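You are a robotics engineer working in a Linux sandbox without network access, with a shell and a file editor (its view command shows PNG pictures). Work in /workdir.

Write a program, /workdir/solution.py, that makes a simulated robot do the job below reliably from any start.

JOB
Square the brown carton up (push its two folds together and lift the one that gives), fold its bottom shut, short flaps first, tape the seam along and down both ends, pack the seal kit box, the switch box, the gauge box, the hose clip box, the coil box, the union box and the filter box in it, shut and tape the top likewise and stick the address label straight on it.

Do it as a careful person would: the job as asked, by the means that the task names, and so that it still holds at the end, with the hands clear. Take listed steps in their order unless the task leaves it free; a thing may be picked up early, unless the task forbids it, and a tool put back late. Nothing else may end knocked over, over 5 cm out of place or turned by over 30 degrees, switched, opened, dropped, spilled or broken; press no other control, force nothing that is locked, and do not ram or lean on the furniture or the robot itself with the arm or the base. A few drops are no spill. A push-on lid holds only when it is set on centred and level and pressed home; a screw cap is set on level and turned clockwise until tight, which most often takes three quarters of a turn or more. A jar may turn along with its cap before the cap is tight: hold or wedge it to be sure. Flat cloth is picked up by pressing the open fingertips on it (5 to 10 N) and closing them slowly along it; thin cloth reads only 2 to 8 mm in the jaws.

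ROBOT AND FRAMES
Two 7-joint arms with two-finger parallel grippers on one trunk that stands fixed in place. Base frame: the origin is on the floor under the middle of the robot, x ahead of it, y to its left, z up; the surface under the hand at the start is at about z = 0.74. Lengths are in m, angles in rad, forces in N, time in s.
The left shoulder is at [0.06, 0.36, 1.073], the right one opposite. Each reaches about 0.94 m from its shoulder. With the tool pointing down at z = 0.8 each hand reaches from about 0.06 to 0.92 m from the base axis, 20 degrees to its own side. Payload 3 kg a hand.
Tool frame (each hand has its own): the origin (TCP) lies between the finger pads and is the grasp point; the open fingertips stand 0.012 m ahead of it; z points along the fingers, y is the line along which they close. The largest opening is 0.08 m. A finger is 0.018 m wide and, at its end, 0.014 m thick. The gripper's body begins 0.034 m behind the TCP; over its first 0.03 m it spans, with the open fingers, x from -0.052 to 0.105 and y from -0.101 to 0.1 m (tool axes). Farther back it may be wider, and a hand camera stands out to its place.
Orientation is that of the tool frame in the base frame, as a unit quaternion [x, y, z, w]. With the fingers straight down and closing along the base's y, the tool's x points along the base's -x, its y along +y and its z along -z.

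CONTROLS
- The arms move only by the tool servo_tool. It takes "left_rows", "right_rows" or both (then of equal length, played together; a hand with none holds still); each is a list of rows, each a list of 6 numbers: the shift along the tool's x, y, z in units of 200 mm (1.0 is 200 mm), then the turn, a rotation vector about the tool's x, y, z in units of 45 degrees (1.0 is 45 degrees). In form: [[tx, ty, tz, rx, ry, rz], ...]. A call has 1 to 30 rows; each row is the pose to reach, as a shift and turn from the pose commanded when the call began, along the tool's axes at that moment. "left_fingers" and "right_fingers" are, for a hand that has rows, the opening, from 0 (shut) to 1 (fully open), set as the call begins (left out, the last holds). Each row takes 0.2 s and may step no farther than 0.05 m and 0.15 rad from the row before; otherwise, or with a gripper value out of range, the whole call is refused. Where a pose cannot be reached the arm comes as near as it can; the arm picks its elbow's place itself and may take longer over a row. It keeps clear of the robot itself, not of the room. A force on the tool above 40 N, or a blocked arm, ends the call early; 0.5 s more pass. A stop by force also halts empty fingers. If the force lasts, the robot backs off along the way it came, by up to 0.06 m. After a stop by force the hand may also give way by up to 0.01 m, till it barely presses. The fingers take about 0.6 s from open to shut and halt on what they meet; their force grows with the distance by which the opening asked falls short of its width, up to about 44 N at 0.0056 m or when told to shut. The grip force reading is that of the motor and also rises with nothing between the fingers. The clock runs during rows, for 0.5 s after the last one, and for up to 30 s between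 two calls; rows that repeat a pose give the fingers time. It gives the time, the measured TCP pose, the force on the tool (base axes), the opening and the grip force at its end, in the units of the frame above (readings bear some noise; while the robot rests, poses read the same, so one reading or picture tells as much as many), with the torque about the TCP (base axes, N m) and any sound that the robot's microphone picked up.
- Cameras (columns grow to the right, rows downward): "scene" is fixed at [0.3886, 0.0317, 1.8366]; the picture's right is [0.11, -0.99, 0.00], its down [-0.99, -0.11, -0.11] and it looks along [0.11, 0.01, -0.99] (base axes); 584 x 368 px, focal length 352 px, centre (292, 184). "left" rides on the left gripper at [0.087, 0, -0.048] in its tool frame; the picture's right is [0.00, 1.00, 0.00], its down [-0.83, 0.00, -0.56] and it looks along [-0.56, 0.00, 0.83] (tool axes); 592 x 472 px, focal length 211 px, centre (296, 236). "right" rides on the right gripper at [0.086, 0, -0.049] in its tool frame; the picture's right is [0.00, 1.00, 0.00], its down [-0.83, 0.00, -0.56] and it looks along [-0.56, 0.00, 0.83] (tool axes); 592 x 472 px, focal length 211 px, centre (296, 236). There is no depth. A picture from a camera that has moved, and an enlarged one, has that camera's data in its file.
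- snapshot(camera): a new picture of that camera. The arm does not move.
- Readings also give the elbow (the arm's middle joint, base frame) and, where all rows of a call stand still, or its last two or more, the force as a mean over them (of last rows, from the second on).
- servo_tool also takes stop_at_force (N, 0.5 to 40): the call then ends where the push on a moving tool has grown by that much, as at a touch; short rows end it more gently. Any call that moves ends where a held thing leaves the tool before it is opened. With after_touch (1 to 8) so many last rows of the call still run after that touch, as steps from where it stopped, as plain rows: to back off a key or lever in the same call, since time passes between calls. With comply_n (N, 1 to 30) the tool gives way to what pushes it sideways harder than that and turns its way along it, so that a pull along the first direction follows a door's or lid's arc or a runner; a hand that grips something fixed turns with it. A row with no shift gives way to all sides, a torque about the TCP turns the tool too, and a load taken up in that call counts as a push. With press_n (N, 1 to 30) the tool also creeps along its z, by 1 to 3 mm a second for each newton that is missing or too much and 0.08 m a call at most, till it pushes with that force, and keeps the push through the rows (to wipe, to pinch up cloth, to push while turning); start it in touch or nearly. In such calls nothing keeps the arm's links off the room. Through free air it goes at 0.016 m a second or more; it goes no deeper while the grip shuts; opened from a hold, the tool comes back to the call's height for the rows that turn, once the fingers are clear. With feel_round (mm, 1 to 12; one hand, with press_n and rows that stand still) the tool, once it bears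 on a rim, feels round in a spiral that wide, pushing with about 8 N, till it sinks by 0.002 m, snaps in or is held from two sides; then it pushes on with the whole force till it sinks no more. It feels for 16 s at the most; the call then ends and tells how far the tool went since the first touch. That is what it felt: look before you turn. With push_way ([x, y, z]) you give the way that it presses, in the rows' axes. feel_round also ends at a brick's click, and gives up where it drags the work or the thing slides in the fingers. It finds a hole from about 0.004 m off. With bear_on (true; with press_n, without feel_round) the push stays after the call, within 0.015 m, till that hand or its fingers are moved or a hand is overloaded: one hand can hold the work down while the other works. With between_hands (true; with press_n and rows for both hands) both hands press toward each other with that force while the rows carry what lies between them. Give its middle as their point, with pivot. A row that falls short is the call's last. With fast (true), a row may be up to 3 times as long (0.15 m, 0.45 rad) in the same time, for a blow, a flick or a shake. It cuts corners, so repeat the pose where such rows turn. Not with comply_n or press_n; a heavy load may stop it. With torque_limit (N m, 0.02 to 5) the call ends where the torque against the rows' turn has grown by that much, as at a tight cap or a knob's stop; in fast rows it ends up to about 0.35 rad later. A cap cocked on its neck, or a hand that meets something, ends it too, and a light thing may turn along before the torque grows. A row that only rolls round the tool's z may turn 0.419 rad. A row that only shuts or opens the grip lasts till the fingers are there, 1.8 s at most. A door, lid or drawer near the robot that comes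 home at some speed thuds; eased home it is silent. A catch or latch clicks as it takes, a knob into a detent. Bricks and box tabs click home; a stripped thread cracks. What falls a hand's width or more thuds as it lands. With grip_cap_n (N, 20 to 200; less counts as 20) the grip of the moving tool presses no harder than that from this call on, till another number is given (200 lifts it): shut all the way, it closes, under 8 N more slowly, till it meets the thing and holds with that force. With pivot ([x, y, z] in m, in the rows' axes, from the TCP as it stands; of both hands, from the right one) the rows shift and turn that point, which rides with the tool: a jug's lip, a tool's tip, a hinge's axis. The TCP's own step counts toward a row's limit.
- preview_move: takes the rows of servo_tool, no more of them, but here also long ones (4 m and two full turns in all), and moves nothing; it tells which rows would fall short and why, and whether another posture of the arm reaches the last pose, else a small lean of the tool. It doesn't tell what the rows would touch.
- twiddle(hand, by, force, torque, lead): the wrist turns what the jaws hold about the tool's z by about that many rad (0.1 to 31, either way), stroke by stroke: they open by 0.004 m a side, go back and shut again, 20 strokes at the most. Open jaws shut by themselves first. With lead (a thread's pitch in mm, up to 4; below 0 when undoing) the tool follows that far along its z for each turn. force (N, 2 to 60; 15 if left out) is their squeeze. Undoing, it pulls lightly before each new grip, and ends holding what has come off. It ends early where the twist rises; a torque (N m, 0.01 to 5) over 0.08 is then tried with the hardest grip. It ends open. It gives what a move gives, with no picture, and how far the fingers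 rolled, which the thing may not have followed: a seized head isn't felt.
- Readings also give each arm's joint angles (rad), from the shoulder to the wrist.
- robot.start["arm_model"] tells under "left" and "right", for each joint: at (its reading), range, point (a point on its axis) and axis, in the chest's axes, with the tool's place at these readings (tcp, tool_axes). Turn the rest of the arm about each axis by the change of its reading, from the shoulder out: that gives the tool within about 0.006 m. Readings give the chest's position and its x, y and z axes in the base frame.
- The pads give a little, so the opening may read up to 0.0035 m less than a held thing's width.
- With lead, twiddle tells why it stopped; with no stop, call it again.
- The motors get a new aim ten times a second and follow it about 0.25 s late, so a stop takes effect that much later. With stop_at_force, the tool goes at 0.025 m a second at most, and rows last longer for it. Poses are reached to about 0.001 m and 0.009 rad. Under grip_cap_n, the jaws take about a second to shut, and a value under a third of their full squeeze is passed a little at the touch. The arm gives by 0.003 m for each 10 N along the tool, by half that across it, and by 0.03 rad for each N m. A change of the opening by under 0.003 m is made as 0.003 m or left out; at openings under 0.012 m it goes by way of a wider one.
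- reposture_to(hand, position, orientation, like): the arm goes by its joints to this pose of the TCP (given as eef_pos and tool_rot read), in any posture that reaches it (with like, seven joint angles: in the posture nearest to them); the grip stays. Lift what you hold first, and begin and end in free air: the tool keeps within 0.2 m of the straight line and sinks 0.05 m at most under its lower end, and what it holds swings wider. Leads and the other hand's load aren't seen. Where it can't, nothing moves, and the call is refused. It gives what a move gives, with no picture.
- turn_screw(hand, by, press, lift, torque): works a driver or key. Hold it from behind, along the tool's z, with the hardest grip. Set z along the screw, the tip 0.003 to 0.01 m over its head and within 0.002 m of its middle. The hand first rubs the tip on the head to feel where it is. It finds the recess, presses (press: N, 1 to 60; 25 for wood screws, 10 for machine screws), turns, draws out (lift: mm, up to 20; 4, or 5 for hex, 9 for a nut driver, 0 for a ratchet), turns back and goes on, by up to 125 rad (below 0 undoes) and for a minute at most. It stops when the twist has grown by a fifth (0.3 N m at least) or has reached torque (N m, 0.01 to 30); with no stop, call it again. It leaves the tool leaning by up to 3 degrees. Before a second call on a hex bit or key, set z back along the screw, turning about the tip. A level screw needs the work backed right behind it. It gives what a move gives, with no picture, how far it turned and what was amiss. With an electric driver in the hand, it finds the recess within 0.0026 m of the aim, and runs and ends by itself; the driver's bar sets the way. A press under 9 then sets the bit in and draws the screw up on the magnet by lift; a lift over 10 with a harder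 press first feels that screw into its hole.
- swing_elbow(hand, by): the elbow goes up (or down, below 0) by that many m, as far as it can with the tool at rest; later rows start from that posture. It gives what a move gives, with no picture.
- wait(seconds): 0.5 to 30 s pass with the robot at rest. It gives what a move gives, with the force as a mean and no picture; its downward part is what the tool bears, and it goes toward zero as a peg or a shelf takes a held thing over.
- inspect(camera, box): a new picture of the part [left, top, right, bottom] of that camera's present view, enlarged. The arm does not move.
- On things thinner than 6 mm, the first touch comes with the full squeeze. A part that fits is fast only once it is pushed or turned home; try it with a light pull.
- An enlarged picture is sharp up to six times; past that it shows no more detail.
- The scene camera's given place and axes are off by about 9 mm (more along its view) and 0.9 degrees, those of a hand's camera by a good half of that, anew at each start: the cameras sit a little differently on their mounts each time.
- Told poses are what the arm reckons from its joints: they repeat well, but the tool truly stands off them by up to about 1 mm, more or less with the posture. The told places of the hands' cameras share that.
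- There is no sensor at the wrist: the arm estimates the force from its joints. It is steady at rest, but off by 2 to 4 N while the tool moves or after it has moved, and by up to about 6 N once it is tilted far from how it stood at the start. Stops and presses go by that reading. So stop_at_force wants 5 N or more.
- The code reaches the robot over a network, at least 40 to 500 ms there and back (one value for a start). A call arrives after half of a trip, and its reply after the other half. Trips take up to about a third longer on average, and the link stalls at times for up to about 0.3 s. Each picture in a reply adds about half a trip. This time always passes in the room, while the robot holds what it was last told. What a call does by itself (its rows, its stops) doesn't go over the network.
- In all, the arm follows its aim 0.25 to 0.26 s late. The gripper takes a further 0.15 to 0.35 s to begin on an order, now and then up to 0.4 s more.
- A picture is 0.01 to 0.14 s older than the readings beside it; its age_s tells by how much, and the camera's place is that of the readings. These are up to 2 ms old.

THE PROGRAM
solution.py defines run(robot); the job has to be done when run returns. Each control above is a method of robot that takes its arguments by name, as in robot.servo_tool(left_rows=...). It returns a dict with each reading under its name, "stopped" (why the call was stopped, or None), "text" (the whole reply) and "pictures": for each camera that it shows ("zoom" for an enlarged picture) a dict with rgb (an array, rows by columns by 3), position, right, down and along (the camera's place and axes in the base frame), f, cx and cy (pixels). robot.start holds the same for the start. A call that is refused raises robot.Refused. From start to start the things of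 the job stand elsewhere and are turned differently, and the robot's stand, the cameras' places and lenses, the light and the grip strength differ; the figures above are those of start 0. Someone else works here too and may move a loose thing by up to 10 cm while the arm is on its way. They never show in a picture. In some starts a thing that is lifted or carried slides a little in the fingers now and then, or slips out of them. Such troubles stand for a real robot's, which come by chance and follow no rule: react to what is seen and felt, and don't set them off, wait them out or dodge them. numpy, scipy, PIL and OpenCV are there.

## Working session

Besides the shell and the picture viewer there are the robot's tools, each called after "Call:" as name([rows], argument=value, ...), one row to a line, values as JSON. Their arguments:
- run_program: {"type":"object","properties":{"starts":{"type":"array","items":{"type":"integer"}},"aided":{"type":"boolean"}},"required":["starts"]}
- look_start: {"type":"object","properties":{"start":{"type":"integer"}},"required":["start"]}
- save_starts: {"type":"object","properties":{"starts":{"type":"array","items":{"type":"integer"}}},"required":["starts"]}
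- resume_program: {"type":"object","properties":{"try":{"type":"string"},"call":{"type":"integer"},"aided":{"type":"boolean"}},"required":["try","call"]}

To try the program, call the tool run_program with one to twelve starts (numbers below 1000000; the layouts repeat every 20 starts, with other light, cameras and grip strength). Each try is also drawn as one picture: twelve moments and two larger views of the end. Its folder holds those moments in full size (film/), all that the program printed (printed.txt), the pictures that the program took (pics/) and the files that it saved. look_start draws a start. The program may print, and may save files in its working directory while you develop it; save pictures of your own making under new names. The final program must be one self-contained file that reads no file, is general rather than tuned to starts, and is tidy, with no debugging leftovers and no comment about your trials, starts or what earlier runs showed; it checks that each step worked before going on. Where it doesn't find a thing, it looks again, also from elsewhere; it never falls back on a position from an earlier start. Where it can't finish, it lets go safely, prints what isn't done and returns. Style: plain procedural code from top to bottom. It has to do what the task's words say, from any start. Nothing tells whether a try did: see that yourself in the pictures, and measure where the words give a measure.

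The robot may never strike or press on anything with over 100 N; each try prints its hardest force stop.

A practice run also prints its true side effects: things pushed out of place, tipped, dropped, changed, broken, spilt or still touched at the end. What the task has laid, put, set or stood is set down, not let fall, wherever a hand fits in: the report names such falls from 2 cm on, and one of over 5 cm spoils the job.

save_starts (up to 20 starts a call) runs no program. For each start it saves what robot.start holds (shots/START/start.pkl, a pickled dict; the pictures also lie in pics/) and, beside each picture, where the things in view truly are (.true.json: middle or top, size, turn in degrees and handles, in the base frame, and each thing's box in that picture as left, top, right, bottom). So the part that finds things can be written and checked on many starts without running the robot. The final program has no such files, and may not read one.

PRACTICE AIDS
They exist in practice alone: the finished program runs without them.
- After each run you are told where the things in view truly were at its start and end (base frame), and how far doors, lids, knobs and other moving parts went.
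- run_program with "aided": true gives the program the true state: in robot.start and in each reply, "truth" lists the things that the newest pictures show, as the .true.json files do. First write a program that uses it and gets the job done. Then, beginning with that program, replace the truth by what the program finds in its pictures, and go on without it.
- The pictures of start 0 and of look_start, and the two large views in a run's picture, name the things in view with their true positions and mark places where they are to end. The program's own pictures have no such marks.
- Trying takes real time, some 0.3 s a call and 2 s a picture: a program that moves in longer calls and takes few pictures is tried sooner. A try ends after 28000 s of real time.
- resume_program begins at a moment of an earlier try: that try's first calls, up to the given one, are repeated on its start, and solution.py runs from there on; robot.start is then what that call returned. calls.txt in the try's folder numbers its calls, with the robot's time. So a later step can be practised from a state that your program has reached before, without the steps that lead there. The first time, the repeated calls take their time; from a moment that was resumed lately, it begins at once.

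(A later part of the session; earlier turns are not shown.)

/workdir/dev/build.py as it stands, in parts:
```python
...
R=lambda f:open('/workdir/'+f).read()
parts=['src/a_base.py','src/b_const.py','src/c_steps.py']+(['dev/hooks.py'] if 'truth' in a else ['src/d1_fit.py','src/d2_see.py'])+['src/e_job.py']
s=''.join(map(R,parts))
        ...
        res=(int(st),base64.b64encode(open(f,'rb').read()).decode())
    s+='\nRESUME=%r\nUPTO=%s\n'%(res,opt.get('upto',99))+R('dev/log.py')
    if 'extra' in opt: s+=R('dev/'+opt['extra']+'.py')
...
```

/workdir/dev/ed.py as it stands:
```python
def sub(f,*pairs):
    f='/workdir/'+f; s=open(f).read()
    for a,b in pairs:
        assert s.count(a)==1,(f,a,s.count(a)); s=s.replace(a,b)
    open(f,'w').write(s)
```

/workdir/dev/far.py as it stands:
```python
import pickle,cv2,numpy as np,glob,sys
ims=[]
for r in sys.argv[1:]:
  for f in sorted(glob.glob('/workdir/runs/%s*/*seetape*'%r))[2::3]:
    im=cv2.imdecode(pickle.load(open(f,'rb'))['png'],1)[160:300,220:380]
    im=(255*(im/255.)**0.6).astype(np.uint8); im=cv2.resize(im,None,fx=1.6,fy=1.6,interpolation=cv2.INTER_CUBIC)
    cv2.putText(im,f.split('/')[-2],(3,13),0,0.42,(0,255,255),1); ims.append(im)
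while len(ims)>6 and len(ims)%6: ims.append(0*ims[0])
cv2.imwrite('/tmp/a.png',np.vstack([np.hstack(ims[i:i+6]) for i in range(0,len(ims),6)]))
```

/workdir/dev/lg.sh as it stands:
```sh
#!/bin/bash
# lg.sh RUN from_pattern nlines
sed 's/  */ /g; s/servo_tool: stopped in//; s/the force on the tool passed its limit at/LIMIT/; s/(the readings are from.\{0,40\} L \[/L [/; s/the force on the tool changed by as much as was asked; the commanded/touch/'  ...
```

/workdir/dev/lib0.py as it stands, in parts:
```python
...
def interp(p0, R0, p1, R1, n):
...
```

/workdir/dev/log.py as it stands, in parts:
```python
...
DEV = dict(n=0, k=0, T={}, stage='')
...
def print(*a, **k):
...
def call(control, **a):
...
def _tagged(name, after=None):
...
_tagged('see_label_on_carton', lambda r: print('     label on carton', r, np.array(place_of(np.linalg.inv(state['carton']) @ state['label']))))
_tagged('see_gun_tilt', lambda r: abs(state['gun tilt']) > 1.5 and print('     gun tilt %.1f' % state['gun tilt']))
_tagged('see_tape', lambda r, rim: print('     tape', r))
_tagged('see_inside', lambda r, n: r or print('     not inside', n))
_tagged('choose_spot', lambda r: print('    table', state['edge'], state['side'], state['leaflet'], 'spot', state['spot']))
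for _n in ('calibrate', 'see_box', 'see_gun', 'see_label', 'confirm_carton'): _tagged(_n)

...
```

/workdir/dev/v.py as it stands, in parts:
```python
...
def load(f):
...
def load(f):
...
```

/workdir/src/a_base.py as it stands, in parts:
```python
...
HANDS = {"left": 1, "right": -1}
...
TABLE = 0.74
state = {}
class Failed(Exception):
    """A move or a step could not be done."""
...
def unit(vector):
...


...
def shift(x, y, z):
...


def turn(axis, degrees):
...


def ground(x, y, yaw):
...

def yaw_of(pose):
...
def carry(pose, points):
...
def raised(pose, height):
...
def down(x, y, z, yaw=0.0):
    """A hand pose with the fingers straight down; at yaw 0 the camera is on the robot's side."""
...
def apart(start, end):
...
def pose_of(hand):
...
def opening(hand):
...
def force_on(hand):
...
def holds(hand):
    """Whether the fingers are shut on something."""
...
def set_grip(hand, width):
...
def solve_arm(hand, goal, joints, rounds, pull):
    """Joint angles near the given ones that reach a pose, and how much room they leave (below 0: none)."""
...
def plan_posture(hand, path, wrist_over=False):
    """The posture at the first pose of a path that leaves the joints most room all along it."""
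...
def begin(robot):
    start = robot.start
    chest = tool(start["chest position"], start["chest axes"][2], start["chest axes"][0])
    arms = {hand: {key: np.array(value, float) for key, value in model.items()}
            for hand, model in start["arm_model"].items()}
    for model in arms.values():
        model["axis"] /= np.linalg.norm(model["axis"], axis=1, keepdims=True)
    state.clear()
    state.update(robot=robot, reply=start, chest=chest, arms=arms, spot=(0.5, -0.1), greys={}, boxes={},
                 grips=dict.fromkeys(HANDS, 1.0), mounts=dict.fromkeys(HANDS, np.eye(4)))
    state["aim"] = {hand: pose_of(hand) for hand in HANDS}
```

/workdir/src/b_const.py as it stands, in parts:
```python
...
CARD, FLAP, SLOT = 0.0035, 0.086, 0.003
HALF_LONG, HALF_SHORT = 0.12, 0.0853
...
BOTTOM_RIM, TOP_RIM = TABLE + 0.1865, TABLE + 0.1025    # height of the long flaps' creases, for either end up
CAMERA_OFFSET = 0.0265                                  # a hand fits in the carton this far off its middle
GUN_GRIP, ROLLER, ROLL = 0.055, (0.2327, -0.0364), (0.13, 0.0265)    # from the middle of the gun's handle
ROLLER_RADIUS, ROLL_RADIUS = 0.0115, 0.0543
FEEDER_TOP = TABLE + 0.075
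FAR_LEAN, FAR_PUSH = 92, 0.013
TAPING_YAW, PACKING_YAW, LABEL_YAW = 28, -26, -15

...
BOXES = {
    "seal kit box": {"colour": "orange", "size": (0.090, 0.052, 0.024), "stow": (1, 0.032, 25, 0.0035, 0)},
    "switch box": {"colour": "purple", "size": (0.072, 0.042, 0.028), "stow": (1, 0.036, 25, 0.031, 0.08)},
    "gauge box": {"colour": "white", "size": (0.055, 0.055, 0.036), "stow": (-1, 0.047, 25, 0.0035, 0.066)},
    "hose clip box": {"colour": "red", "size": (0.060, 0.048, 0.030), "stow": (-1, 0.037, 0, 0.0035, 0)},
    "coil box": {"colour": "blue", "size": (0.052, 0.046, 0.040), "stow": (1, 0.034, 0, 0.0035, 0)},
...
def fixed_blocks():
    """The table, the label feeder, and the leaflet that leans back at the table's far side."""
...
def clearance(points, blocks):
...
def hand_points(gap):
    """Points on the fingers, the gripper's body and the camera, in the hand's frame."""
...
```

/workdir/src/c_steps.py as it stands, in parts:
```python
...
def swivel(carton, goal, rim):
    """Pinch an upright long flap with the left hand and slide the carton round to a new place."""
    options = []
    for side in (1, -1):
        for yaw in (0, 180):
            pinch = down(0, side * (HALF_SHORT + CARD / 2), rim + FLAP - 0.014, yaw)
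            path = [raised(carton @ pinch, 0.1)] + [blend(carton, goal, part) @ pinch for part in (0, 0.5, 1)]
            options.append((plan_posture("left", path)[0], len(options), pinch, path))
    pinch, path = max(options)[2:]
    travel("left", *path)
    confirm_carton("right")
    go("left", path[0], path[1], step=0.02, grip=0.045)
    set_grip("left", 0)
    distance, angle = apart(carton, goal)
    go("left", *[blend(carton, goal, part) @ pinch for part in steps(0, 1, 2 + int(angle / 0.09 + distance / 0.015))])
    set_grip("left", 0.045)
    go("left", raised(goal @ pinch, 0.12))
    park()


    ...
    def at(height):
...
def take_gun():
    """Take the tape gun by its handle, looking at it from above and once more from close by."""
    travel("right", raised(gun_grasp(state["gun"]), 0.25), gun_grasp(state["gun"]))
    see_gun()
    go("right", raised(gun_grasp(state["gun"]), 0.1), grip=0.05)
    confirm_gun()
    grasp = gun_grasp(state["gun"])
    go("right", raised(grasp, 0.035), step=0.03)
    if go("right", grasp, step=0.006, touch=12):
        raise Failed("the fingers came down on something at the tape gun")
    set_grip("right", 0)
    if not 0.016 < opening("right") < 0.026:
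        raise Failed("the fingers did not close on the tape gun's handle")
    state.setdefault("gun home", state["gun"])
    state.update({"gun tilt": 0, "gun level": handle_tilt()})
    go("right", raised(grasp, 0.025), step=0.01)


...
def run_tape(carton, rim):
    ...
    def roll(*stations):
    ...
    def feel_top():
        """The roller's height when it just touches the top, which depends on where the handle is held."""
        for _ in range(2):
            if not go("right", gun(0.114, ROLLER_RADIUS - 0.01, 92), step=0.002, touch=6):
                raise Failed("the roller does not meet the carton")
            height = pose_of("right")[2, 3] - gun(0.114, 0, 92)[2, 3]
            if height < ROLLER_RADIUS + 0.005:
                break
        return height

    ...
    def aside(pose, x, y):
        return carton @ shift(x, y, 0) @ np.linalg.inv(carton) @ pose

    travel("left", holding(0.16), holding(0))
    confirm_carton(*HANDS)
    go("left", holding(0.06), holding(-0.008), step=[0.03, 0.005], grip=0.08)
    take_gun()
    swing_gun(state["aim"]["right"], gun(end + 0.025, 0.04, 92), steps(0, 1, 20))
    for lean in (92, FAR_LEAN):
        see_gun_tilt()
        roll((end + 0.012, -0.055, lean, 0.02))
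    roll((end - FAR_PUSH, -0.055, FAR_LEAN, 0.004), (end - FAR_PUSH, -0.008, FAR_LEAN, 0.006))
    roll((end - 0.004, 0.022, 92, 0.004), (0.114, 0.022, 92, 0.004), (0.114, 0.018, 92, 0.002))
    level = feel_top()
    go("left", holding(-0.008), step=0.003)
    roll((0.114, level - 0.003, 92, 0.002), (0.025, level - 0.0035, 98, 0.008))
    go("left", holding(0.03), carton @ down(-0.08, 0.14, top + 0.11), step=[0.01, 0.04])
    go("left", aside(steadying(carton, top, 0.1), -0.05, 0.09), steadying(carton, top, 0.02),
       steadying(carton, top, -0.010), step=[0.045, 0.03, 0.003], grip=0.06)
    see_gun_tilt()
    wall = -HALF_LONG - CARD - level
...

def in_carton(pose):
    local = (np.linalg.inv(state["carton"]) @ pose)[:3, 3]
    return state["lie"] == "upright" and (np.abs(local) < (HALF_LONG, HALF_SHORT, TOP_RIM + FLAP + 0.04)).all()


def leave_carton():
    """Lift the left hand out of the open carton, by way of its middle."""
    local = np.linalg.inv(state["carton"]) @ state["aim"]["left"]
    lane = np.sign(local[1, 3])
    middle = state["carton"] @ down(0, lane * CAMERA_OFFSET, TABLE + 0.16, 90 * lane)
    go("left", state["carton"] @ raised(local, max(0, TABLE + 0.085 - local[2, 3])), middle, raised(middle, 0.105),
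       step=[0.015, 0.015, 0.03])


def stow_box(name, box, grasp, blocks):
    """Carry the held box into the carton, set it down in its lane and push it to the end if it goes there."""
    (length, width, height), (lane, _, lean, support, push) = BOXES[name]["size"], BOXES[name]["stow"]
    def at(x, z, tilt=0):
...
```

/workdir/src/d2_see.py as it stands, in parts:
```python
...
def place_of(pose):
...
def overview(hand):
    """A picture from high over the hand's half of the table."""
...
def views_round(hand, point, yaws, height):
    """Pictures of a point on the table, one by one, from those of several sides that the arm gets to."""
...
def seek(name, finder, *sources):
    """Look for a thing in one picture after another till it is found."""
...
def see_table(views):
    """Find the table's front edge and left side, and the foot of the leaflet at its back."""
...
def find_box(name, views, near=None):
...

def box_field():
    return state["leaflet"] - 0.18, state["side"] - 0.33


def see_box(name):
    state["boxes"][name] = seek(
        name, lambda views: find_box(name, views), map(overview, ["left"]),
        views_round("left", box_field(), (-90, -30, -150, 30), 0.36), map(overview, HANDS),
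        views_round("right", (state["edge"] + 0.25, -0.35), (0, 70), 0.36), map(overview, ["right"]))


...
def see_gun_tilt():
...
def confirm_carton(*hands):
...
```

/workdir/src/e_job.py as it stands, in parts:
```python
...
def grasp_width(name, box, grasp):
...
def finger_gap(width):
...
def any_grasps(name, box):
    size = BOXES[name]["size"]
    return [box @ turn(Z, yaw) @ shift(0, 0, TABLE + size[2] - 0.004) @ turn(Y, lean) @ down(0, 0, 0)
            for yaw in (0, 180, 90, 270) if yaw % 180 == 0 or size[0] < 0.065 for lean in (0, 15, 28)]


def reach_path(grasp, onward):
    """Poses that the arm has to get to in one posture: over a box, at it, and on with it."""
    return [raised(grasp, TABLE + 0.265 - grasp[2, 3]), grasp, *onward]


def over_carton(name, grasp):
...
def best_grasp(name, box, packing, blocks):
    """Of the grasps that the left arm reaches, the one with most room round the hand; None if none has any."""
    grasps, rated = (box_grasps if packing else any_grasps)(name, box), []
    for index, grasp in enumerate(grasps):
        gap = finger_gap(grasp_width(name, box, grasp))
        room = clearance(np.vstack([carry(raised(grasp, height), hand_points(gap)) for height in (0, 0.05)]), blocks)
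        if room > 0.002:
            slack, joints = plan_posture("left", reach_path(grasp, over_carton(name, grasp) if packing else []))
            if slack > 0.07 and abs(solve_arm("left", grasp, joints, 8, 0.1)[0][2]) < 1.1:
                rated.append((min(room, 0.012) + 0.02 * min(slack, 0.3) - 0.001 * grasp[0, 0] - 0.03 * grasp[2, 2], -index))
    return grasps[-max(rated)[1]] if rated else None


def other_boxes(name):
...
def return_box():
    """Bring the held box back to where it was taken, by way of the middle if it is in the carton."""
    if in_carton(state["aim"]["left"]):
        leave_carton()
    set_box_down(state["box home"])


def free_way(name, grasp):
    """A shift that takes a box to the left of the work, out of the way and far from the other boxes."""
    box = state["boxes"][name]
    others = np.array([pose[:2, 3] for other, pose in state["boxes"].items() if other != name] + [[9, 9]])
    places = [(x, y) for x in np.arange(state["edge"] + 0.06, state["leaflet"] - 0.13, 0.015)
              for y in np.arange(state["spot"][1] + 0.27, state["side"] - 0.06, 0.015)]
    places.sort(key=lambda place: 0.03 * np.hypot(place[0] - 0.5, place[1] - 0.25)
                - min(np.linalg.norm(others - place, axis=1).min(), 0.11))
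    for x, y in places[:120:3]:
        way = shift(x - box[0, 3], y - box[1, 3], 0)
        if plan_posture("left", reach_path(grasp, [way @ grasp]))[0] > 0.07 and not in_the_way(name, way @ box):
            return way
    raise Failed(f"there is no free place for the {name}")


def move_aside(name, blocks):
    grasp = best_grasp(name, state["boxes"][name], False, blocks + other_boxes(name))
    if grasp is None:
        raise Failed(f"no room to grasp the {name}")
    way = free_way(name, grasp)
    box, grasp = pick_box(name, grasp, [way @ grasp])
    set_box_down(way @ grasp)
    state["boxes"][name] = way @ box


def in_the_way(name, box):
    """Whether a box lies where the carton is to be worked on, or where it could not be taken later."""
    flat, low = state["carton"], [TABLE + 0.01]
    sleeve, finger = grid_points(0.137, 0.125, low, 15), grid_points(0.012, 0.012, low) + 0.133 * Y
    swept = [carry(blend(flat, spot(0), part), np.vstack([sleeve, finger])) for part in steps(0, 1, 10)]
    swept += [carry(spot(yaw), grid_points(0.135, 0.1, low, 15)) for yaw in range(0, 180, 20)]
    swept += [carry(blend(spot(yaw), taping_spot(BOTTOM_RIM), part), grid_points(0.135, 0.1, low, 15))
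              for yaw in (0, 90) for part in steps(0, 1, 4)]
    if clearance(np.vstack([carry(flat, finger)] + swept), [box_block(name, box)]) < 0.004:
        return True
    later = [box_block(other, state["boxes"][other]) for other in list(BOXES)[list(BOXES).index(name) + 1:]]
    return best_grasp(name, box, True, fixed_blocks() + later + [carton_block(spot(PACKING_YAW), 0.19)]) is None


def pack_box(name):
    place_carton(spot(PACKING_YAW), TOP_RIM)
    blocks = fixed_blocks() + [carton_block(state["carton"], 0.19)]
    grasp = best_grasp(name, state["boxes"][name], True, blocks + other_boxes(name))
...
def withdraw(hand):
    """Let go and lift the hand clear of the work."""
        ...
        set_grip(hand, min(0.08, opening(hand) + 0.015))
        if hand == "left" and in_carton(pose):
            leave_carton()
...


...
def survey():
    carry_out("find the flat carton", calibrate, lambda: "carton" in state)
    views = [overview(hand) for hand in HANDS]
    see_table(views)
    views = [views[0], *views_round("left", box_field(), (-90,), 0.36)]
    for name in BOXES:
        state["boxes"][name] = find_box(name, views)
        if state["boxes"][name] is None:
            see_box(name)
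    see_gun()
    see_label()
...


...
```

```bash
cd /workdir; python3 - <<'E'
exec(open('dev/ed.py').read())
sub('src/c_steps.py',('''    for lean in (92, FAR_LEAN):
        see_gun_tilt()
        roll((end + 0.012, -0.055, lean, 0.02))
    roll((end - FAR_PUSH, -0.055, FAR_LEAN, 0.004), (end - FAR_PUSH, -0.008, FAR_LEAN, 0.006))
''','''    for _ in range(2):
        see_gun_tilt()
        roll((end + 0.012, -FAR_DEPTH, 92, 0.02))
    roll(*[(end - push, -FAR_DEPTH + rise, 92, 0.004) for push, rise in FAR_PUSH], (end - FAR_PUSH[-1][0], -0.008, 92, 0.006))
'''),('''    set_grip("right", 0)
    if not 0.016 < opening''','''    if SLIDE:
        set_grip("right", 0.028)
        go("right", grasp @ shift(-SLIDE, 0, 0), step=0.003)
    set_grip("right", 0)
    if not 0.016 < opening'''),('''    go("right", raised(grasp, 0.025), step=0.01)''','''    go("right", raised(state["aim"]["right"], 0.025), step=0.01)'''))
sub('src/b_const.py',('FAR_LEAN, FAR_PUSH = 92, 0.013\n',''))
E
cat > dev/x2.py <<'E'

VARIANTS = [(0.03, [(0.008, 0), (0.022, 0.012)], 0.055, 0), (0.045, [(0.008, 0), (0.022, 0.012)], 0.060, 0), (0.06, [(0.008, 0), (0.022, 0.012)], 0.064, 0), (0.075, [(0.014, 0), (0.017, 0.012)], 0.067, 0.010)]
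_rt = run_tape
def run_tape(c, rim):
    global FAR_DEPTH, FAR_PUSH, GUN_GRIP, SLIDE
    FAR_DEPTH, FAR_PUSH, GUN_GRIP, SLIDE = VARIANTS.pop(0); print('VARIANT', FAR_DEPTH, FAR_PUSH, GUN_GRIP, SLIDE)
    _rt(c, rim)
_tg = take_gun
def take_gun():
    global GUN_GRIP
    g = GUN_GRIP
    if SLIDE: GUN_GRIP = 0.060
    _tg(); GUN_GRIP = g
_st = see_tape
def see_tape(rim): return _st(rim) and not VARIANTS
_go2 = go
def go(hand, *poses, **o):
    r = _go2(hand, *poses, **o)
    if hand == 'right' and holds('right') and 'gun home' in state and o.get('step') in ([0.02], [0.004, 0.004, 0.006]):
        Ci = np.linalg.inv(state['carton']); DEV['tag'] = 'x'
        off = np.linalg.inv(shift(ROLLER[0] - GUN_GRIP, -ROLLER[1], 0) @ turn(Y, -state["gun tilt"]))
        t = {t['name']: t for t in call('snapshot', camera='right')['truth']}.get('blue tape gun')
        print('   roller', 1000 * ((Ci @ pose_of('right') @ off)[:3, 3] - [0.135, 0, BOTTOM_RIM + CARD]),
                      'F', Ci[:3, :3] @ force_on('right'), 'Tq', Ci[:3, :3] @ state['reply']['right_wrist_torque'], opening('right'), t and 1000 * carry(np.linalg.inv(pose_of('right')), t['handles'][0]))
    return r
E
python3 dev/build.py from=093_start14:5 upto=5 extra=x2
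```

```text
resume 093_start14 call 102
```

Call:
resume_program(try="093_start14", call=102, aided=true)

```text
start 14: the program ran to its end; ended at 650 s after 208 calls; force stops 0; side effects: none; picture: runs/097_start14/film.png
truly, at the start (base frame, m): brown carton middle [0.553, 0.011, 0.742], turned -91.0 degrees; seal kit box middle [0.536, 0.5, 0.752], turned 119.0 degrees; brown carton inside top [0.509, 0.011, 0.828], turned -91.0 degrees; switch box middle [0.55, 0.246, 0.754], turned -60.0 degrees; gauge box middle [0.778, 0.225, 0.758], turned -169.0 degrees; hose clip box middle [0.443, 0.237, 0.755], turned 67.0 degrees; coil box middle [0.663, 0.438, 0.76], turned 39.0 degrees; union box middle [0.764, 0.391, 0.753], turned 114.0 degrees; filter box middle [0.545, 0.393, 0.759], turned 160.0 degrees; address label middle [0.914, -0.21, 0.815], turned -103.0 degrees; brown carton back top flap middle [0.646, -0.16, 0.752], turned to 0.0 degrees (shut 90.0, open 0.0); brown carton back wall middle [0.552, -0.159, 0.752], turned to 178.0 degrees (shut 90.0, open 0.0); brown carton front top flap middle [0.647, 0.01, 0.742], turned to 0.0 degrees (shut 90.0, open 0.0); blue tape gun middle [0.579, -0.403, 0.769], turned 5.0 degrees; brown carton back bottom flap middle [0.458, -0.158, 0.752], turned to 0.0 degrees (shut 90.0, open 0.0); brown carton left top flap middle [0.644, 0.045, 0.749], turned to 0.0 degrees (shut 90.0, open 0.0)
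truly, at the end (base frame, m): brown carton middle [0.515, -0.025, 0.876], turned -149.0 degrees; seal kit box middle [0.536, 0.5, 0.752], turned 119.0 degrees; brown carton inside top [0.561, -0.099, 0.921], turned -149.0 degrees; switch box middle [0.55, 0.246, 0.754], turned -60.0 degrees; gauge box middle [0.778, 0.225, 0.758], turned -169.0 degrees; hose clip box middle [0.443, 0.237, 0.755], turned 67.0 degrees; coil box middle [0.663, 0.438, 0.76], turned 39.0 degrees; union box middle [0.764, 0.391, 0.753], turned 114.0 degrees; filter box middle [0.545, 0.393, 0.759], turned 160.0 degrees; address label middle [0.914, -0.21, 0.815], turned -103.0 degrees; brown carton right bottom flap middle [0.493, -0.141, 0.923], turned to 89.9 degrees (shut 90.0, open 0.0); brown carton front bottom flap middle [0.538, -0.062, 0.927], turned to 90.2 degrees (shut 90.0, open 0.0); brown carton right wall middle [0.456, -0.163, 0.876], turned to 89.2 degrees (shut 90.0, open 0.0); brown carton back bottom flap middle [0.582, -0.137, 0.927], turned to 90.1 degrees (shut 90.0, open 0.0); brown carton left bottom flap middle [0.627, -0.058, 0.923], turned to 89.9 degrees (shut 90.0, open 0.0); brown carton back wall middle [0.604, -0.174, 0.876], turned to 90.8 degrees (shut 90.0, open 0.0)
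truly, parts that move: brown carton back top flap turns from 90 (shut) to 0 (open) degrees: 0 at the start, 0 to 0 on the way, 0 at the end; brown carton back wall turns from 90 (shut) to 0 (open) degrees: 178 at the start, 90.8 to 178 on the way, 90.8 at the end; brown carton front top flap turns from 90 (shut) to 0 (open) degrees: 0 at the start, -1.7 to 0.4 on the way, -0.4 at the end; brown carton back bottom flap turns from 90 (shut) to 0 (open) degrees: 0 at the start, 0 to 90.3 on the way, 90.1 at the end; brown carton left top flap turns from 90 (shut) to 0 (open) degrees: 0 at the start, 0 to 0 on the way, -0 at the end; brown carton front bottom flap turns from 90 (shut) to 0 (open) degrees: 51.9 at the start, 51.9 to 90.3 on the way, 90.2 at the end; brown carton right bottom flap turns from 90 (shut) to 0 (open) degrees: 89.5 at the start, 89.5 to 90.1 on the way, 89.9 at the end; brown carton right wall turns from 90 (shut) to 0 (open) degrees: 89.2 at the start, 89.2 to 89.2 on the way, 89.2 at the end
== end: call 310 t=650
```

```bash
cd /workdir; dev/lg.sh 097_start14 'stage 5' 60 150 | grep -v 'gun \[\|carton' | cut -c1-150; python3 dev/tab.py 097
```

```text
== stage 5 taping the bottom: call 102 t=228
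VARIANT 0.03 [(0.008, 0), (0.022, 0.012)] 0.055 0
 gun tilt 5.5
 roller [ 12.498 1.01 -27.582] F [3.642 2.439 1.7 ] Tq [-0.497 0.093 0.11 ] 0.0221 [55.608 0.009 -7.11 ]
 gun tilt 4.8
 roller [ 11.862 0.562 -27.575] F [3.146 3.4 0.8 ] Tq [-0.434 0.104 -0.06 ] 0.0221 [54.777 0.065 -6.578]
 roller [-17.771 -0.565 -7.125] F [ 5.721 0.827 -1.5 ] Tq [-0.167 -0.445 -0.08 ] 0.0234 [54.371 -4.809 -6.872]
 call 126 t=263  row 7 (right hand): touch L [0.4752, -0.1389, 0.9409] [1.4, 2.7, 2.3] R [0.6808, -0.0245, 1.1204] [1.0, 4.6, 2.5]
 gun tilt 5.5
 call 141 t=314  row 5 (right hand): touch L [0.5288, -0.0246, 0.9436] [1.4, 1.8, 1.7] R [0.544, -0.4208, 0.7674] [-0.9, 0.8, 1.1]
 tape True
VARIANT 0.045 [(0.008, 0), (0.022, 0.012)] 0.06 0
 roller [ 11.055 0.998 -45.894] F [3.214 2.193 1.8 ] Tq [-0.456 0.088 0.17 ] 0.0221 [58.406 -0.362 -3.312]
 roller [ 10.965 0.951 -45.893] F [3.015 1.846 1.9 ] Tq [-0.487 0.095 0.15 ] 0.0221 [58.409 -0.285 -3.363]
 roller [-17.873 -0.05 -9.352] F [ 8.411 2.214 -1.6 ] Tq [-0.167 -0.654 0.14 ] 0.0234 [56.849 -5.288 -3.265]
 call 177 t=366  row 3 (right hand): touch L [0.4785, -0.1387, 0.9411] [1.4, 1.4, 1.7] R [0.68, -0.0195, 1.1181] [1.1, 1.8, 1.0]
 call 178 t=367  row 3 (right hand): touch L [0.4783, -0.1388, 0.9411] [0.8, 1.4, 1.4] R [0.6816, -0.0195, 1.1179] [0.8, 2.2, 2.2]
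 call 193 t=418  row 5 (right hand): touch L [0.5288, -0.024, 0.9435] [1.3, 1.0, 3.2] R [0.549, -0.4176, 0.7671] [0.4, -1.0, 0.6]
 tape True
VARIANT 0.06 [(0.008, 0), (0.022, 0.012)] 0.064 0
 roller [ 9.623 0.15 -61.662] F [ 1.969 3.367 -0.1 ] Tq [-0.332 0.067 -0.12 ] 0.0221 [63.55 -0.131 -3.196]
 roller [ 9.979 0.709 -61.444] F [ 1.969 3.367 -0.2 ] Tq [-0.323 0.062 -0.12 ] 0.0221 [63.247 -0.027 -3.09 ]
 roller [-19.609 -0.899 -10.536] F [ 5.948 1.851 -2.5 ] Tq [-0.284 -0.645 -0.18 ] 0.0238 [61.32 -5.157 -1.999]
 call 229 t=472  row 3 (right hand): touch L [0.4829, -0.1393, 0.9411] [1.6, 1.1, 1.9] R [0.684, -0.0197, 1.1136] [0.6, 2.4, 0.8]
 call 244 t=524  row 5 (right hand): touch L [0.5329, -0.0249, 0.9436] [-0.2, 3.0, 3.7] R [0.5555, -0.4129, 0.7674] [-1.0, -0.3, -0.6]
 tape True
VARIANT 0.075 [(0.014, 0), (0.017, 0.012)] 0.067 0.01
 roller [ 11.725 -0.434 -75.407] F [3.257 2.129 1.3 ] Tq [-0.455 0.097 0.04 ] 0.0221 [65.138 -0.037 -3.259]
 roller [ 11.313 -0.688 -75.803] F [3.806 1.683 1. ] Tq [-0.388 -0.024 0.17 ] 0.0221 [64.671 -0.17 -2.975]
 roller [-12.752 -0.213 -9.534] F [ 7.579 2.337 -2.3 ] Tq [-0.187 -0.564 0. ] 0.0228 [64.488 -3.33 -4.347]
 call 282 t=579  row 3 (right hand): touch L [0.4869, -0.14, 0.9413] [1.1, 3.6, 0.9] R [0.6892, -0.0176, 1.1111] [2.2, 4.2, 6.1]
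 call 283 t=581  row 4 (right hand): touch L [0.4867, -0.14, 0.9413] [0.7, 3.9, 0.7] R [0.6892, -0.0173, 1.111] [2.1, 3.7, 4.2]
 call 298 t=632  row 5 (right hand): touch L [0.5362, -0.0248, 0.9436] [1.5, 0.8, 1.4] R [0.5614, -0.4129, 0.7675] [0.8, -0.2, 1.4]
 tape True
== end: call 310 t=650
097_start14 BT[40, 62] BT[60, 64] BT[62, 64] BT[60, 62]
```

```bash
cd /workdir; python3 dev/far.py 097 093_start15; python3 -c "
import cv2;im=cv2.imread('/tmp/a.png');cv2.imwrite('/tmp/a.png',cv2.resize(im[:,:1280],None,fx=1.25,fy=1.25,interpolation=cv2.INTER_CUBIC))"
```

```text
(no output)
```

View /tmp/a.png

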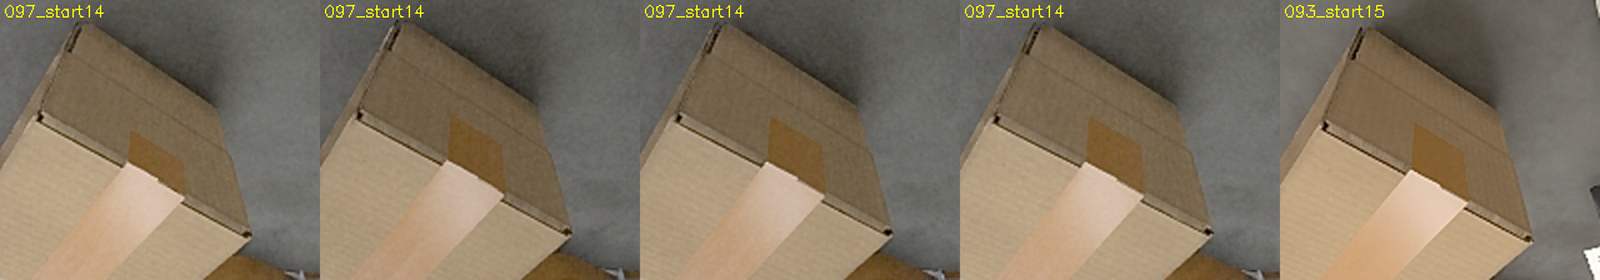

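```bash
cd /workdir; python3 - <<'E'
exec(open('dev/ed.py').read())
sub('src/c_steps.py',('''        roll((end + 0.012, -FAR_DEPTH, 92, 0.02))
    roll(*[(end - push, -FAR_DEPTH + rise, 92, 0.004) for push, rise in FAR_PUSH], (end - FAR_PUSH[-1][0], -0.008, 92, 0.006))
''','''        roll((end + 0.012, -0.056, 92, 0.02))
    # The weaker the grip, the more the handle yields before the roller presses hard enough for the tape to stick.
    push = np.interp(state["reply"]["right_grasp_force"], [25, 36], [0.022, 0.014])
    roll((end - 0.008, -0.056, 92, 0.004), (end - push, -0.044, 92, 0.004), (end - push - 0.001, -0.008, 92, 0.006))
'''),('''    if SLIDE:
        set_grip("right", 0.028)
        go("right", grasp @ shift(-SLIDE, 0, 0), step=0.003)
''',''),('''    go("right", raised(state["aim"]["right"], 0.025), step=0.01)''','''    go("right", raised(grasp, 0.025), step=0.01)'''))
sub('src/b_const.py',('GUN_GRIP, ROLLER, ROLL = 0.055','GUN_GRIP, ROLLER, ROLL = 0.059'))
sub('dev/log.py',("abs(state['gun tilt']) > 1.5 and print('     gun tilt %.1f' % state['gun tilt'])","abs(state['gun tilt']) > 2.5 and print('     gun tilt %.1f' % state['gun tilt'])"),
("_tagged('see_tape'","_tagged('take_gun', lambda r: print('     grip', state['reply']['right_grasp_force'], 'left q', state['reply']['left_joint angles']))\n_tagged('see_tape'"))
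E
dev/lg.sh 093_start12 'stage 8' 12 200; sed -n 371,404p runs/093_start12/calls.txt | awk '{printf "%s:%s:%s ",$1,$2,$4}'; python3 - <<'E'
import pickle,numpy as np
s=pickle.load(open('/workdir/runs/093_start12/state9.pkl','rb'))['state']; print(s['arms']['left']['range'].T, s['spot'], s['leaflet'], s['carton'][:2,3])
E
python3 dev/pv.py /tmp/a.png 3 0.8 $(ls runs/093_start12/v37*confirm* runs/093_start12/v38*tilt*)
```

```text
== stage 8 folding the top shut: call 318 t=648
 carton upright [ 0.539 -0.082 -88.699] rack 91.0 [ 1. -2. -1. -1.] share 0.93 err [-86.6 -3.1] 0.3
 carton upright [ 0.54 -0.083 -88.877] rack 91.4 [90. 90. -1. -1.] share 0.95 err [-87.1 -4.2] 0.1
 carton upright [ 0.543 -0.081 28.767] rack 91.2 [90. 68. -2. -1.] share 0.87 err [-43.1 74.6] -0.2
 carton upright [ 0.542 -0.084 31.831] rack 91.2 [89. 88. 51. 52.] share 0.91 err [-47.5 73. ] -0.2
== stage 9 taping the top: call 370 t=778
 gun [ 0.537 -0.527 5.43 ] err [-0.2 0. ] 0.4
 call 388 ASTRAY ('left', array([ 0.525, -0.063, 0.898]), array([ 0.529, -0.062, 1.005]), [1.822, 1.667, -1.702, 1.805, 1.637, 1.724, 2.072])
 call 392 t=818  row 2 (right hand): touch L [0.5255, -0.0626, 0.898] [0.8, -0.8, -0.6] R [0.5926, -0.5229, 0.7896] [-2.2, -0.2, -2.0]
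 call 399 ASTRAY ('left', array([ 0.525, -0.063, 0.898]), array([ 0.529, -0.062, 1.005]), [1.822, 1.662, -1.7, 1.805, 1.635, 1.723, 2.072])
 call 400 t=831 reposture_to: stopped (left hand): LIMIT 40 N L [0.53, 0.0151, 0.8807] [0.4, 1.3, 4.1] R [0.4504, -0.3498, 1.1603] [-1.6, -1.5, -0.8]
Stopped: stopped (left hand): LIMIT 40 N (the readings are from after the stop); the commanded pose is now the measured one. Not done: taping the top, sticking the label on.
== end: call 403 t=839
371:781.1:reposture_to 372:781.1:snapshot 373:781.2:snapshot 374:785.6:servo_tool 375:787.5:reposture_to 376:787.5:snapshot 377:789.2:servo_tool 378:789.2:snapshot 379:790.5:servo_tool 380:792.4:servo_tool 381:794.2:servo_tool 382:794.2:snapshot 383:795.7:servo_tool 384:801.9:servo_tool 385:801.9:snapshot 386:803.3:servo_tool 387:804.7:servo_tool 388:808.2:servo_tool 389:814.8:servo_tool 390:816.4:servo_tool 391:817.2:servo_tool 392:818.2:servo_tool 393:820.0:servo_tool 394:821.7:servo_tool 395:823.5:servo_tool 396:825.2:servo_tool 397:827.0:reposture_to 398:828.4:servo_tool 399:829.3:servo_tool 400:831.2:reposture_to 401:832.6:servo_tool 402:835.4:servo_tool 403:839.2:reposture_to [[-2.86234 -1.72788 -2.86234  0.10472 -2.86234 -0.57596 -3.64774]
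 [ 2.86234  1.72788  2.86234  3.03687  2.86234  3.12414  2.07694]] (0.54, -0.08) 0.8760000000000006 [ 0.54248524 -0.08402165]
(756, 1422, 3)
```

View /workdir/runs/093_start12/film.png

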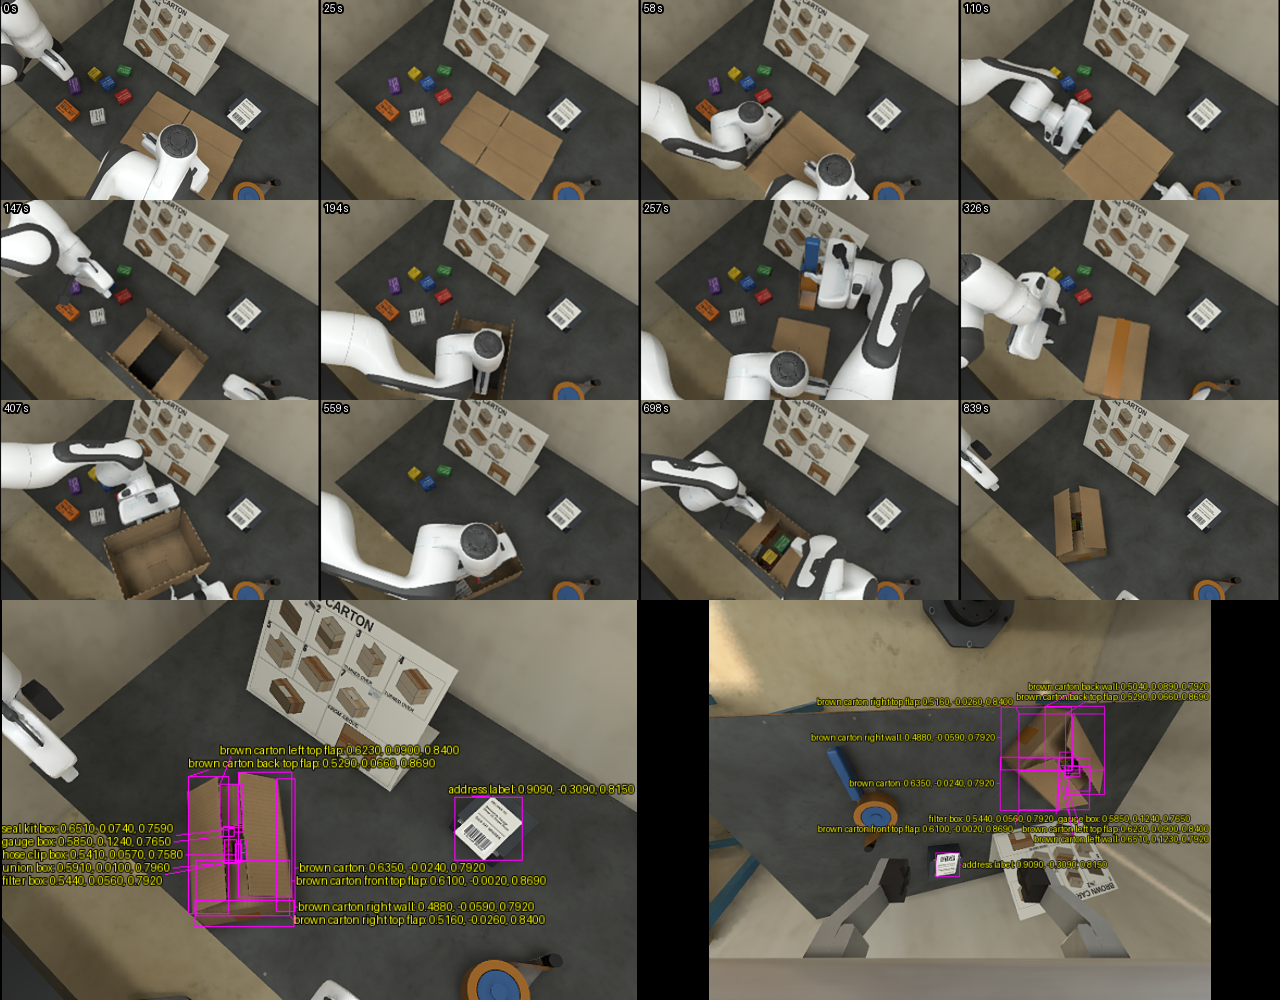

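```bash
cd /workdir; python3 - <<'E'
exec(open('dev/ed.py').read())
sub('src/c_steps.py',('''def in_carton(pose):
    local = (np.linalg.inv(state["carton"]) @ pose)[:3, 3]
    return state["lie"] == "upright" and (np.abs(local) < (HALF_LONG, HALF_SHORT, TOP_RIM + FLAP + 0.04)).all()


''',''),('''       step=[0.015, 0.015, 0.03])


def stow_box''','''       step=[0.015, 0.015, 0.03])
    state["in carton"] = False


def stow_box'''),('''    confirm_carton("right")
    go("left", at(0, TABLE + 0.16)''','''    confirm_carton("right")
    state["in carton"] = True
    go("left", at(0, TABLE + 0.16)'''))
sub('src/e_job.py',('''    if in_carton(state["aim"]["left"]):''','''    if state.get("in carton"):'''),('''hand == "left" and in_carton(pose):''','''hand == "left" and state.get("in carton"):'''))
E
cat dev/dry.py | head -40; cat > /tmp/t.py <<'E'
exec(open('/workdir/dev/v.py').read())
exec(open('/workdir/src/e_job.py').read())
state.update(pickle.load(open('/workdir/runs/093_start13/state1.pkl','rb'))['state'])
for n,b in state['boxes'].items(): print(n,np.round(place_of(b),3),in_the_way(n,b))
n='seal kit box'; old=state['boxes'][n]
box=ground(0.341,0.402,yaw_of(old)+6); state['boxes'][n]=box
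for packing in (0,1):
  for g in (box_grasps if packing else any_grasps)(n,box):
    gap=finger_gap(grasp_width(n,box,g))
    pts=np.vstack([carry(raised(g,h),hand_points(gap)) for h in (0,0.05)])
    s,j=plan_posture('left',reach_path(g,over_carton(n,g) if packing else []))
    print(packing,'%.4f %.4f slack %.2f'%(clearance(pts,fixed_blocks()),clearance(pts,other_boxes(n)),s),j if j is None else np.round(j,1))
E
python3 /tmp/t.py
```

```text
exec(open('/workdir/dev/o.py').read())
_allT=pickle.load(open('dev/truth20.pkl','rb'))
OFF={1:(-.1,0),3:(0,-.15),4:(0,0),5:(-.1,-.05),8:(-.05,0),9:(0,-.1),10:(-.09,-.117),11:(-.1,-.1),12:(.05,0),13:(-.1,0),15:(0,-.1),16:(-.05,0),18:(-.05,0),19:(0,-.1)}
def setup(k):
    reset(); T=_allT[k]; c=T.get('brown carton'); l=T.get('address label'); g=T.get('blue tape gun')
    h=g['handles'][0] if g else np.add([0.487,-0.478],OFF[k])
    dx,dy=h[0]-0.487,h[1]+0.478
    state.update(edge=0.364+dx,side=0.592+dy,leaflet=0.824+dx,gun=ground(h[0],h[1],g['yaw'] if g else 5),lie='lying',rack=FLAT_RACK,flaps=np.zeros(4))
    state['carton']=ground(*c['centre'][:2],c['yaw']+90)
    state['label']=state['feeder']=ground(*l['centre'][:2],l['yaw']+90) if l else ground(0.79+dx,-0.3+dy,0)
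    state['boxes']={n:ground(*T[n]['centre'][:2],T[n]['yaw']) for n in BOXES if n in T}
    if 'leaflet' in T: state['leaflet']=T['leaflet']['centre'][0]-0.094
    if k==10: state.update(edge=0.272,side=0.5)
    if k==1: state.update(leaflet=0.78)
    choose_spot(); return T,g,l
def put(p,lie=None):
    state['carton']=p
    if lie: state['lie']=lie
_hb=hand_blocks; NB=[0]
def hand_blocks(h): NB[0]+=1; return _hb(h)
_sw=swing_gun
def swing_gun(*e):
    NB[0]=0; _sw(*e)
for k in map(int,sys.argv[1:]):
    T,g,l=setup(k); least=0.12
    print('layout',k,'spot',np.round(state['spot'],3),'carton',np.array(place_of(state['carton'])),'label',np.array(place_of(state['label'])),len(state['boxes']),np.round([state['edge'],state['gun'][1,3]],2))
    def R(tag,f,*a):
        try: f(*a)
        except Failed as e: print('   FAILED',tag,e)
        rep('   '+tag,least)
    if len(state['boxes'])==7:
      for n in BOXES:
        if in_the_way(n,state['boxes'][n]):
            o=np.array(place_of(state['boxes'][n])); R('aside',move_aside,n,fixed_blocks()); print('   aside',n)
    park(); R('square',square_up,state['carton'],2.1,spot(0)); put(spot(0))
    R('stand',stand_up,spot(0),spot(0)); put(spot(90),'bottom up')
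    R('shorts',fold_short_flaps,spot(90),BOTTOM_RIM,3); R('swivel',swivel,spot(90),taping_spot(BOTTOM_RIM),BOTTOM_RIM); put(taping_spot(BOTTOM_RIM))
    R('crease',crease_short_flaps,taping_spot(BOTTOM_RIM)); R('longs',fold_long_flaps,taping_spot(BOTTOM_RIM),BOTTOM_RIM); R('tape',run_tape,taping_spot(BOTTOM_RIM),BOTTOM_RIM)
    R('shift',shift_carton,taping_spot(BOTTOM_RIM),spot(0),BOTTOM_RIM); R('end',turn_on_end,spot(0),spot(0)); R('up',turn_upright,spot(0),spot(PACKING_YAW)); put(spot(PACKING_YAW),'upright')
    for n in list(state['boxes']):
seal kit box [  0.313   0.322 115.564] True
switch box [ 0.413  0.379 87.251] True
gauge box [ 0.578  0.23  14.043] False
hose clip box [ 0.642  0.135 -8.292] False
coil box [  0.522   0.345 118.019] False
union box [  0.494   0.192 138.169] False
filter box [ 0.406  0.273 58.244] False
0 0.0080 0.0061 slack 0.09 [ 0.9 -1.4 -1.   2.9 -1.   1.6 -3.5]
0 0.0061 0.0046 slack -0.01 [-0.7 -0.9  0.5  3.   0.7  1.1  1.4]
0 0.0052 0.0035 slack -0.02 [-0.7 -0.9  0.3  3.   0.8  1.2  1.2]
0 0.0080 0.0061 slack -0.03 [-0.1 -0.8 -0.   3.  -0.   1.  -1.1]
0 0.0061 0.0065 slack 0.05 [ 0.  -0.7 -0.1  2.9 -0.3  1.1 -0.9]
0 0.0052 -0.0024 slack 0.16 [ 0.1 -0.6 -0.   2.8 -0.4  1.3 -0.7]
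1 0.0120 0.0030 slack 0.09 [ 0.9 -1.4 -1.   2.9 -1.   1.5 -3.5]
1 0.0120 0.0092 slack -0.04 [-0.1 -0.8 -0.   3.  -0.   1.  -1.2]
```

```bash
cd /workdir; python3 - <<'E'
exec(open('dev/ed.py').read())
sub('src/e_job.py',('''    """Poses that the arm has to get to in one posture: over a box, at it, and on with it."""
    return [raised(grasp, TABLE + 0.265 - grasp[2, 3]), grasp, *onward]
''','''    """Poses that the arm has to get to in one posture: high up and not too near its shoulder, at a box, and on."""
    outward = grasp[:2, 3] - (0.06, 0.36)
    above = shift(*max(0, 0.38 - np.linalg.norm(outward)) * unit(outward), TABLE + 0.265 - grasp[2, 3]) @ grasp
    return [above, raised(grasp, 0.075), grasp, *onward]
'''))
E
python3 /tmp/t.py | tail -8; cat > /tmp/t2.py <<'E'
exec(open('/workdir/dev/v.py').read())
exec(open('/workdir/src/e_job.py').read())
state.update(pickle.load(open('/workdir/runs/093_start13/state1.pkl','rb'))['state'])
n='seal kit box'
from multiprocessing import Pool
def f(a):
    return sum(best_grasp(n,ground(a[0],a[1],w),False,fixed_blocks()) is not None for w in (0,45,90,135))
ys=np.arange(0.1,0.6,0.07); xs=(0.28,0.31,0.34,0.37)
with Pool(8) as p: r=p.map(f,[(x,y) for x in xs for y in ys])
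print(np.round(ys,2)); print(np.reshape(r,(len(xs),-1)))
E
time python3 /tmp/t2.py; nproc
```

```text
0 0.0080 0.0061 slack 0.09 [ 1.2 -1.3 -1.2  2.6 -1.1  1.5 -3.5]
0 0.0061 0.0046 slack 0.01 [-0.6 -0.5  0.4  2.7  0.6  0.9  1.5]
0 0.0052 0.0035 slack 0.04 [-0.5 -0.5  0.2  2.8  0.8  0.9  1.3]
0 0.0080 0.0061 slack -0.03 [-0.1 -0.4 -0.   2.7 -0.   0.9 -1.2]
0 0.0061 0.0065 slack 0.06 [-0.  -0.4 -0.   2.6 -0.3  1.  -0.9]
0 0.0052 -0.0024 slack 0.16 [ 0.1 -0.3 -0.   2.5 -0.4  1.2 -0.8]
1 0.0120 0.0030 slack 0.09 [ 1.2 -1.3 -1.2  2.6 -1.1  1.5 -3.5]
1 0.0120 0.0092 slack -0.04 [-0.1 -0.4 -0.   2.7 -0.   0.9 -1.2]
[0.1  0.17 0.24 0.31 0.38 0.45 0.52 0.59]
[[4 4 3 2 1 2 4 4]
 [4 4 4 3 3 4 4 4]
 [4 4 4 4 4 4 4 4]
 [4 4 4 4 4 4 4 4]]
2
real	0m42.339s
user	1m21.354s
sys	0m0.125s
```

```bash
cd /workdir; python3 - <<'E'
exec(open('dev/ed.py').read())
sub('src/e_job.py',('''    size = BOXES[name]["size"]
    return [box @ turn(Z, yaw) @ shift(0, 0, TABLE + size[2] - 0.004) @ turn(Y, lean) @ down(0, 0, 0)
            for yaw in (0, 180, 90, 270) if yaw % 180 == 0 or size[0] < 0.065 for lean in (0, 15, 28)]
''','''    size = BOXES[name]["size"]
    return [box @ turn(Z, yaw) @ shift(part * size[yaw % 180 // 90], 0, TABLE + size[2] - 0.004) @ turn(Y, lean) @ down(0, 0, 0)
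            for part in (0, 0.25, -0.25) for yaw in (0, 180, 90, 270) if yaw % 180 == 0 or size[0] < 0.065
            for lean in (0, 15, 28)]
'''),('''        if room > 0.002:
            slack, joints = plan_posture("left", reach_path(grasp, over_carton(name, grasp) if packing else []))
            if slack > 0.07 and abs(solve_arm("left", grasp, joints, 8, 0.1)[0][2]) < 1.1:
                rated.append((min(room, 0.012) + 0.02 * min(slack, 0.3) - 0.001 * grasp[0, 0] - 0.03 * grasp[2, 2], -index))
''','''        if room > 0.002:
            slack, joints = plan_posture("left", reach_path(grasp, over_carton(name, grasp) if packing else []))
            if slack > (0.07 if packing else 0.03) and abs(solve_arm("left", grasp, joints, 8, 0.1)[0][2]) < 1.1:
                rated.append((min(room, 0.012) + 0.02 * min(slack, 0.3) - 0.001 * grasp[0, 0] - 0.03 * grasp[2, 2]
                              - 0.3 * np.hypot(*(grasp - box)[:2, 3]) - 0.01 * (slack < 0.07), -index))
'''),('''    for x, y in places[:120:3]:
        way = shift(x - box[0, 3], y - box[1, 3], 0)
        if plan_posture("left", reach_path(grasp, [way @ grasp]))[0] > 0.07 and''','''    slack = min(plan_posture("left", reach_path(grasp, []))[0] - 0.01, 0.07)
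    for x, y in places[:120:3]:
        way = shift(x - box[0, 3], y - box[1, 3], 0)
        if plan_posture("left", reach_path(grasp, [way @ grasp]))[0] > slack and'''),
('''def move_aside(name, blocks):
    grasp = best_grasp(name, state["boxes"][name], False, blocks + other_boxes(name))
    if grasp is None:
        raise Failed(f"no room to grasp the {name}")
''','''def move_aside(wanted, blocks):
    """Take a box to a free place; if the fingers have no room at it, take a neighbour away instead."""
    for name in sorted(state["boxes"], key=lambda name: apart(state["boxes"][wanted], state["boxes"][name])[0])[:4]:
        grasp = best_grasp(name, state["boxes"][name], False, blocks + other_boxes(name))
        if grasp is not None:
            break
    else:
        raise Failed(f"no room to grasp the {wanted}")
'''),('''        return True
    see_box(name)
    return False


def is_aside(name):
    see_box(name)
''','''        return True
    see_boxes()
    return False


def is_aside(name):
    see_boxes()
'''),('''    views = [overview(hand) for hand in HANDS]
    see_table(views)
    views = [views[0], *views_round("left", box_field(), (-90,), 0.36)]
    for name in BOXES:
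        state["boxes"][name] = find_box(name, views)
        if state["boxes"][name] is None:
            see_box(name)
''','''    see_table([overview(hand) for hand in HANDS])
    see_boxes()
'''),('''    for name in BOXES:
        if in_the_way''','''    for name in 2 * list(BOXES):
        if in_the_way'''))
sub('src/d2_see.py',('''def box_field():
    return state["leaflet"] - 0.18, state["side"] - 0.33


def see_box(name):
    state["boxes"][name] = seek(
        name, lambda views: find_box(name, views), map(overview, ["left"]),
        views_round("left", box_field(), (-90, -30, -150, 30), 0.36), map(overview, HANDS),
        views_round("right", (state["edge"] + 0.25, -0.35), (0, 70), 0.36), map(overview, ["right"]))
''','''def see_boxes():
    """Find the boxes that are not packed yet, looking from more sides for any that the first pictures miss."""
    field = state["leaflet"] - 0.18, state["side"] - 0.33
    first = [overview("left"), *views_round("left", field, (-90,), 0.36)]
    for name in state["boxes"]:
        box = find_box(name, first)
        state["boxes"][name] = box if box is not None else seek(
            name, lambda views: find_box(name, views), first, views_round("left", field, (-30, -150, 30), 0.36),
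            map(overview, HANDS), views_round("right", (state["edge"] + 0.25, -0.35), (0, 70), 0.36), map(overview, ["right"]))
'''))
sub('src/a_base.py',('greys={}, boxes={},','greys={}, boxes=dict.fromkeys(BOXES),'))
sub('dev/log.py',("'see_box', ","'see_boxes', "))
E
python3 /tmp/t2.py; grep -n "see_box\b\|box_field" src/*.py dev/o.py dev/v.py dev/dry.py
```

```text
[0.1  0.17 0.24 0.31 0.38 0.45 0.52 0.59]
[[4 4 4 3 3 4 4 4]
 [4 4 4 4 3 4 4 4]
 [4 4 4 4 4 4 4 4]
 [4 4 4 4 4 4 4 4]]
```

```bash
cd /workdir; python3 dev/build.py
```

```text
(no output)
```

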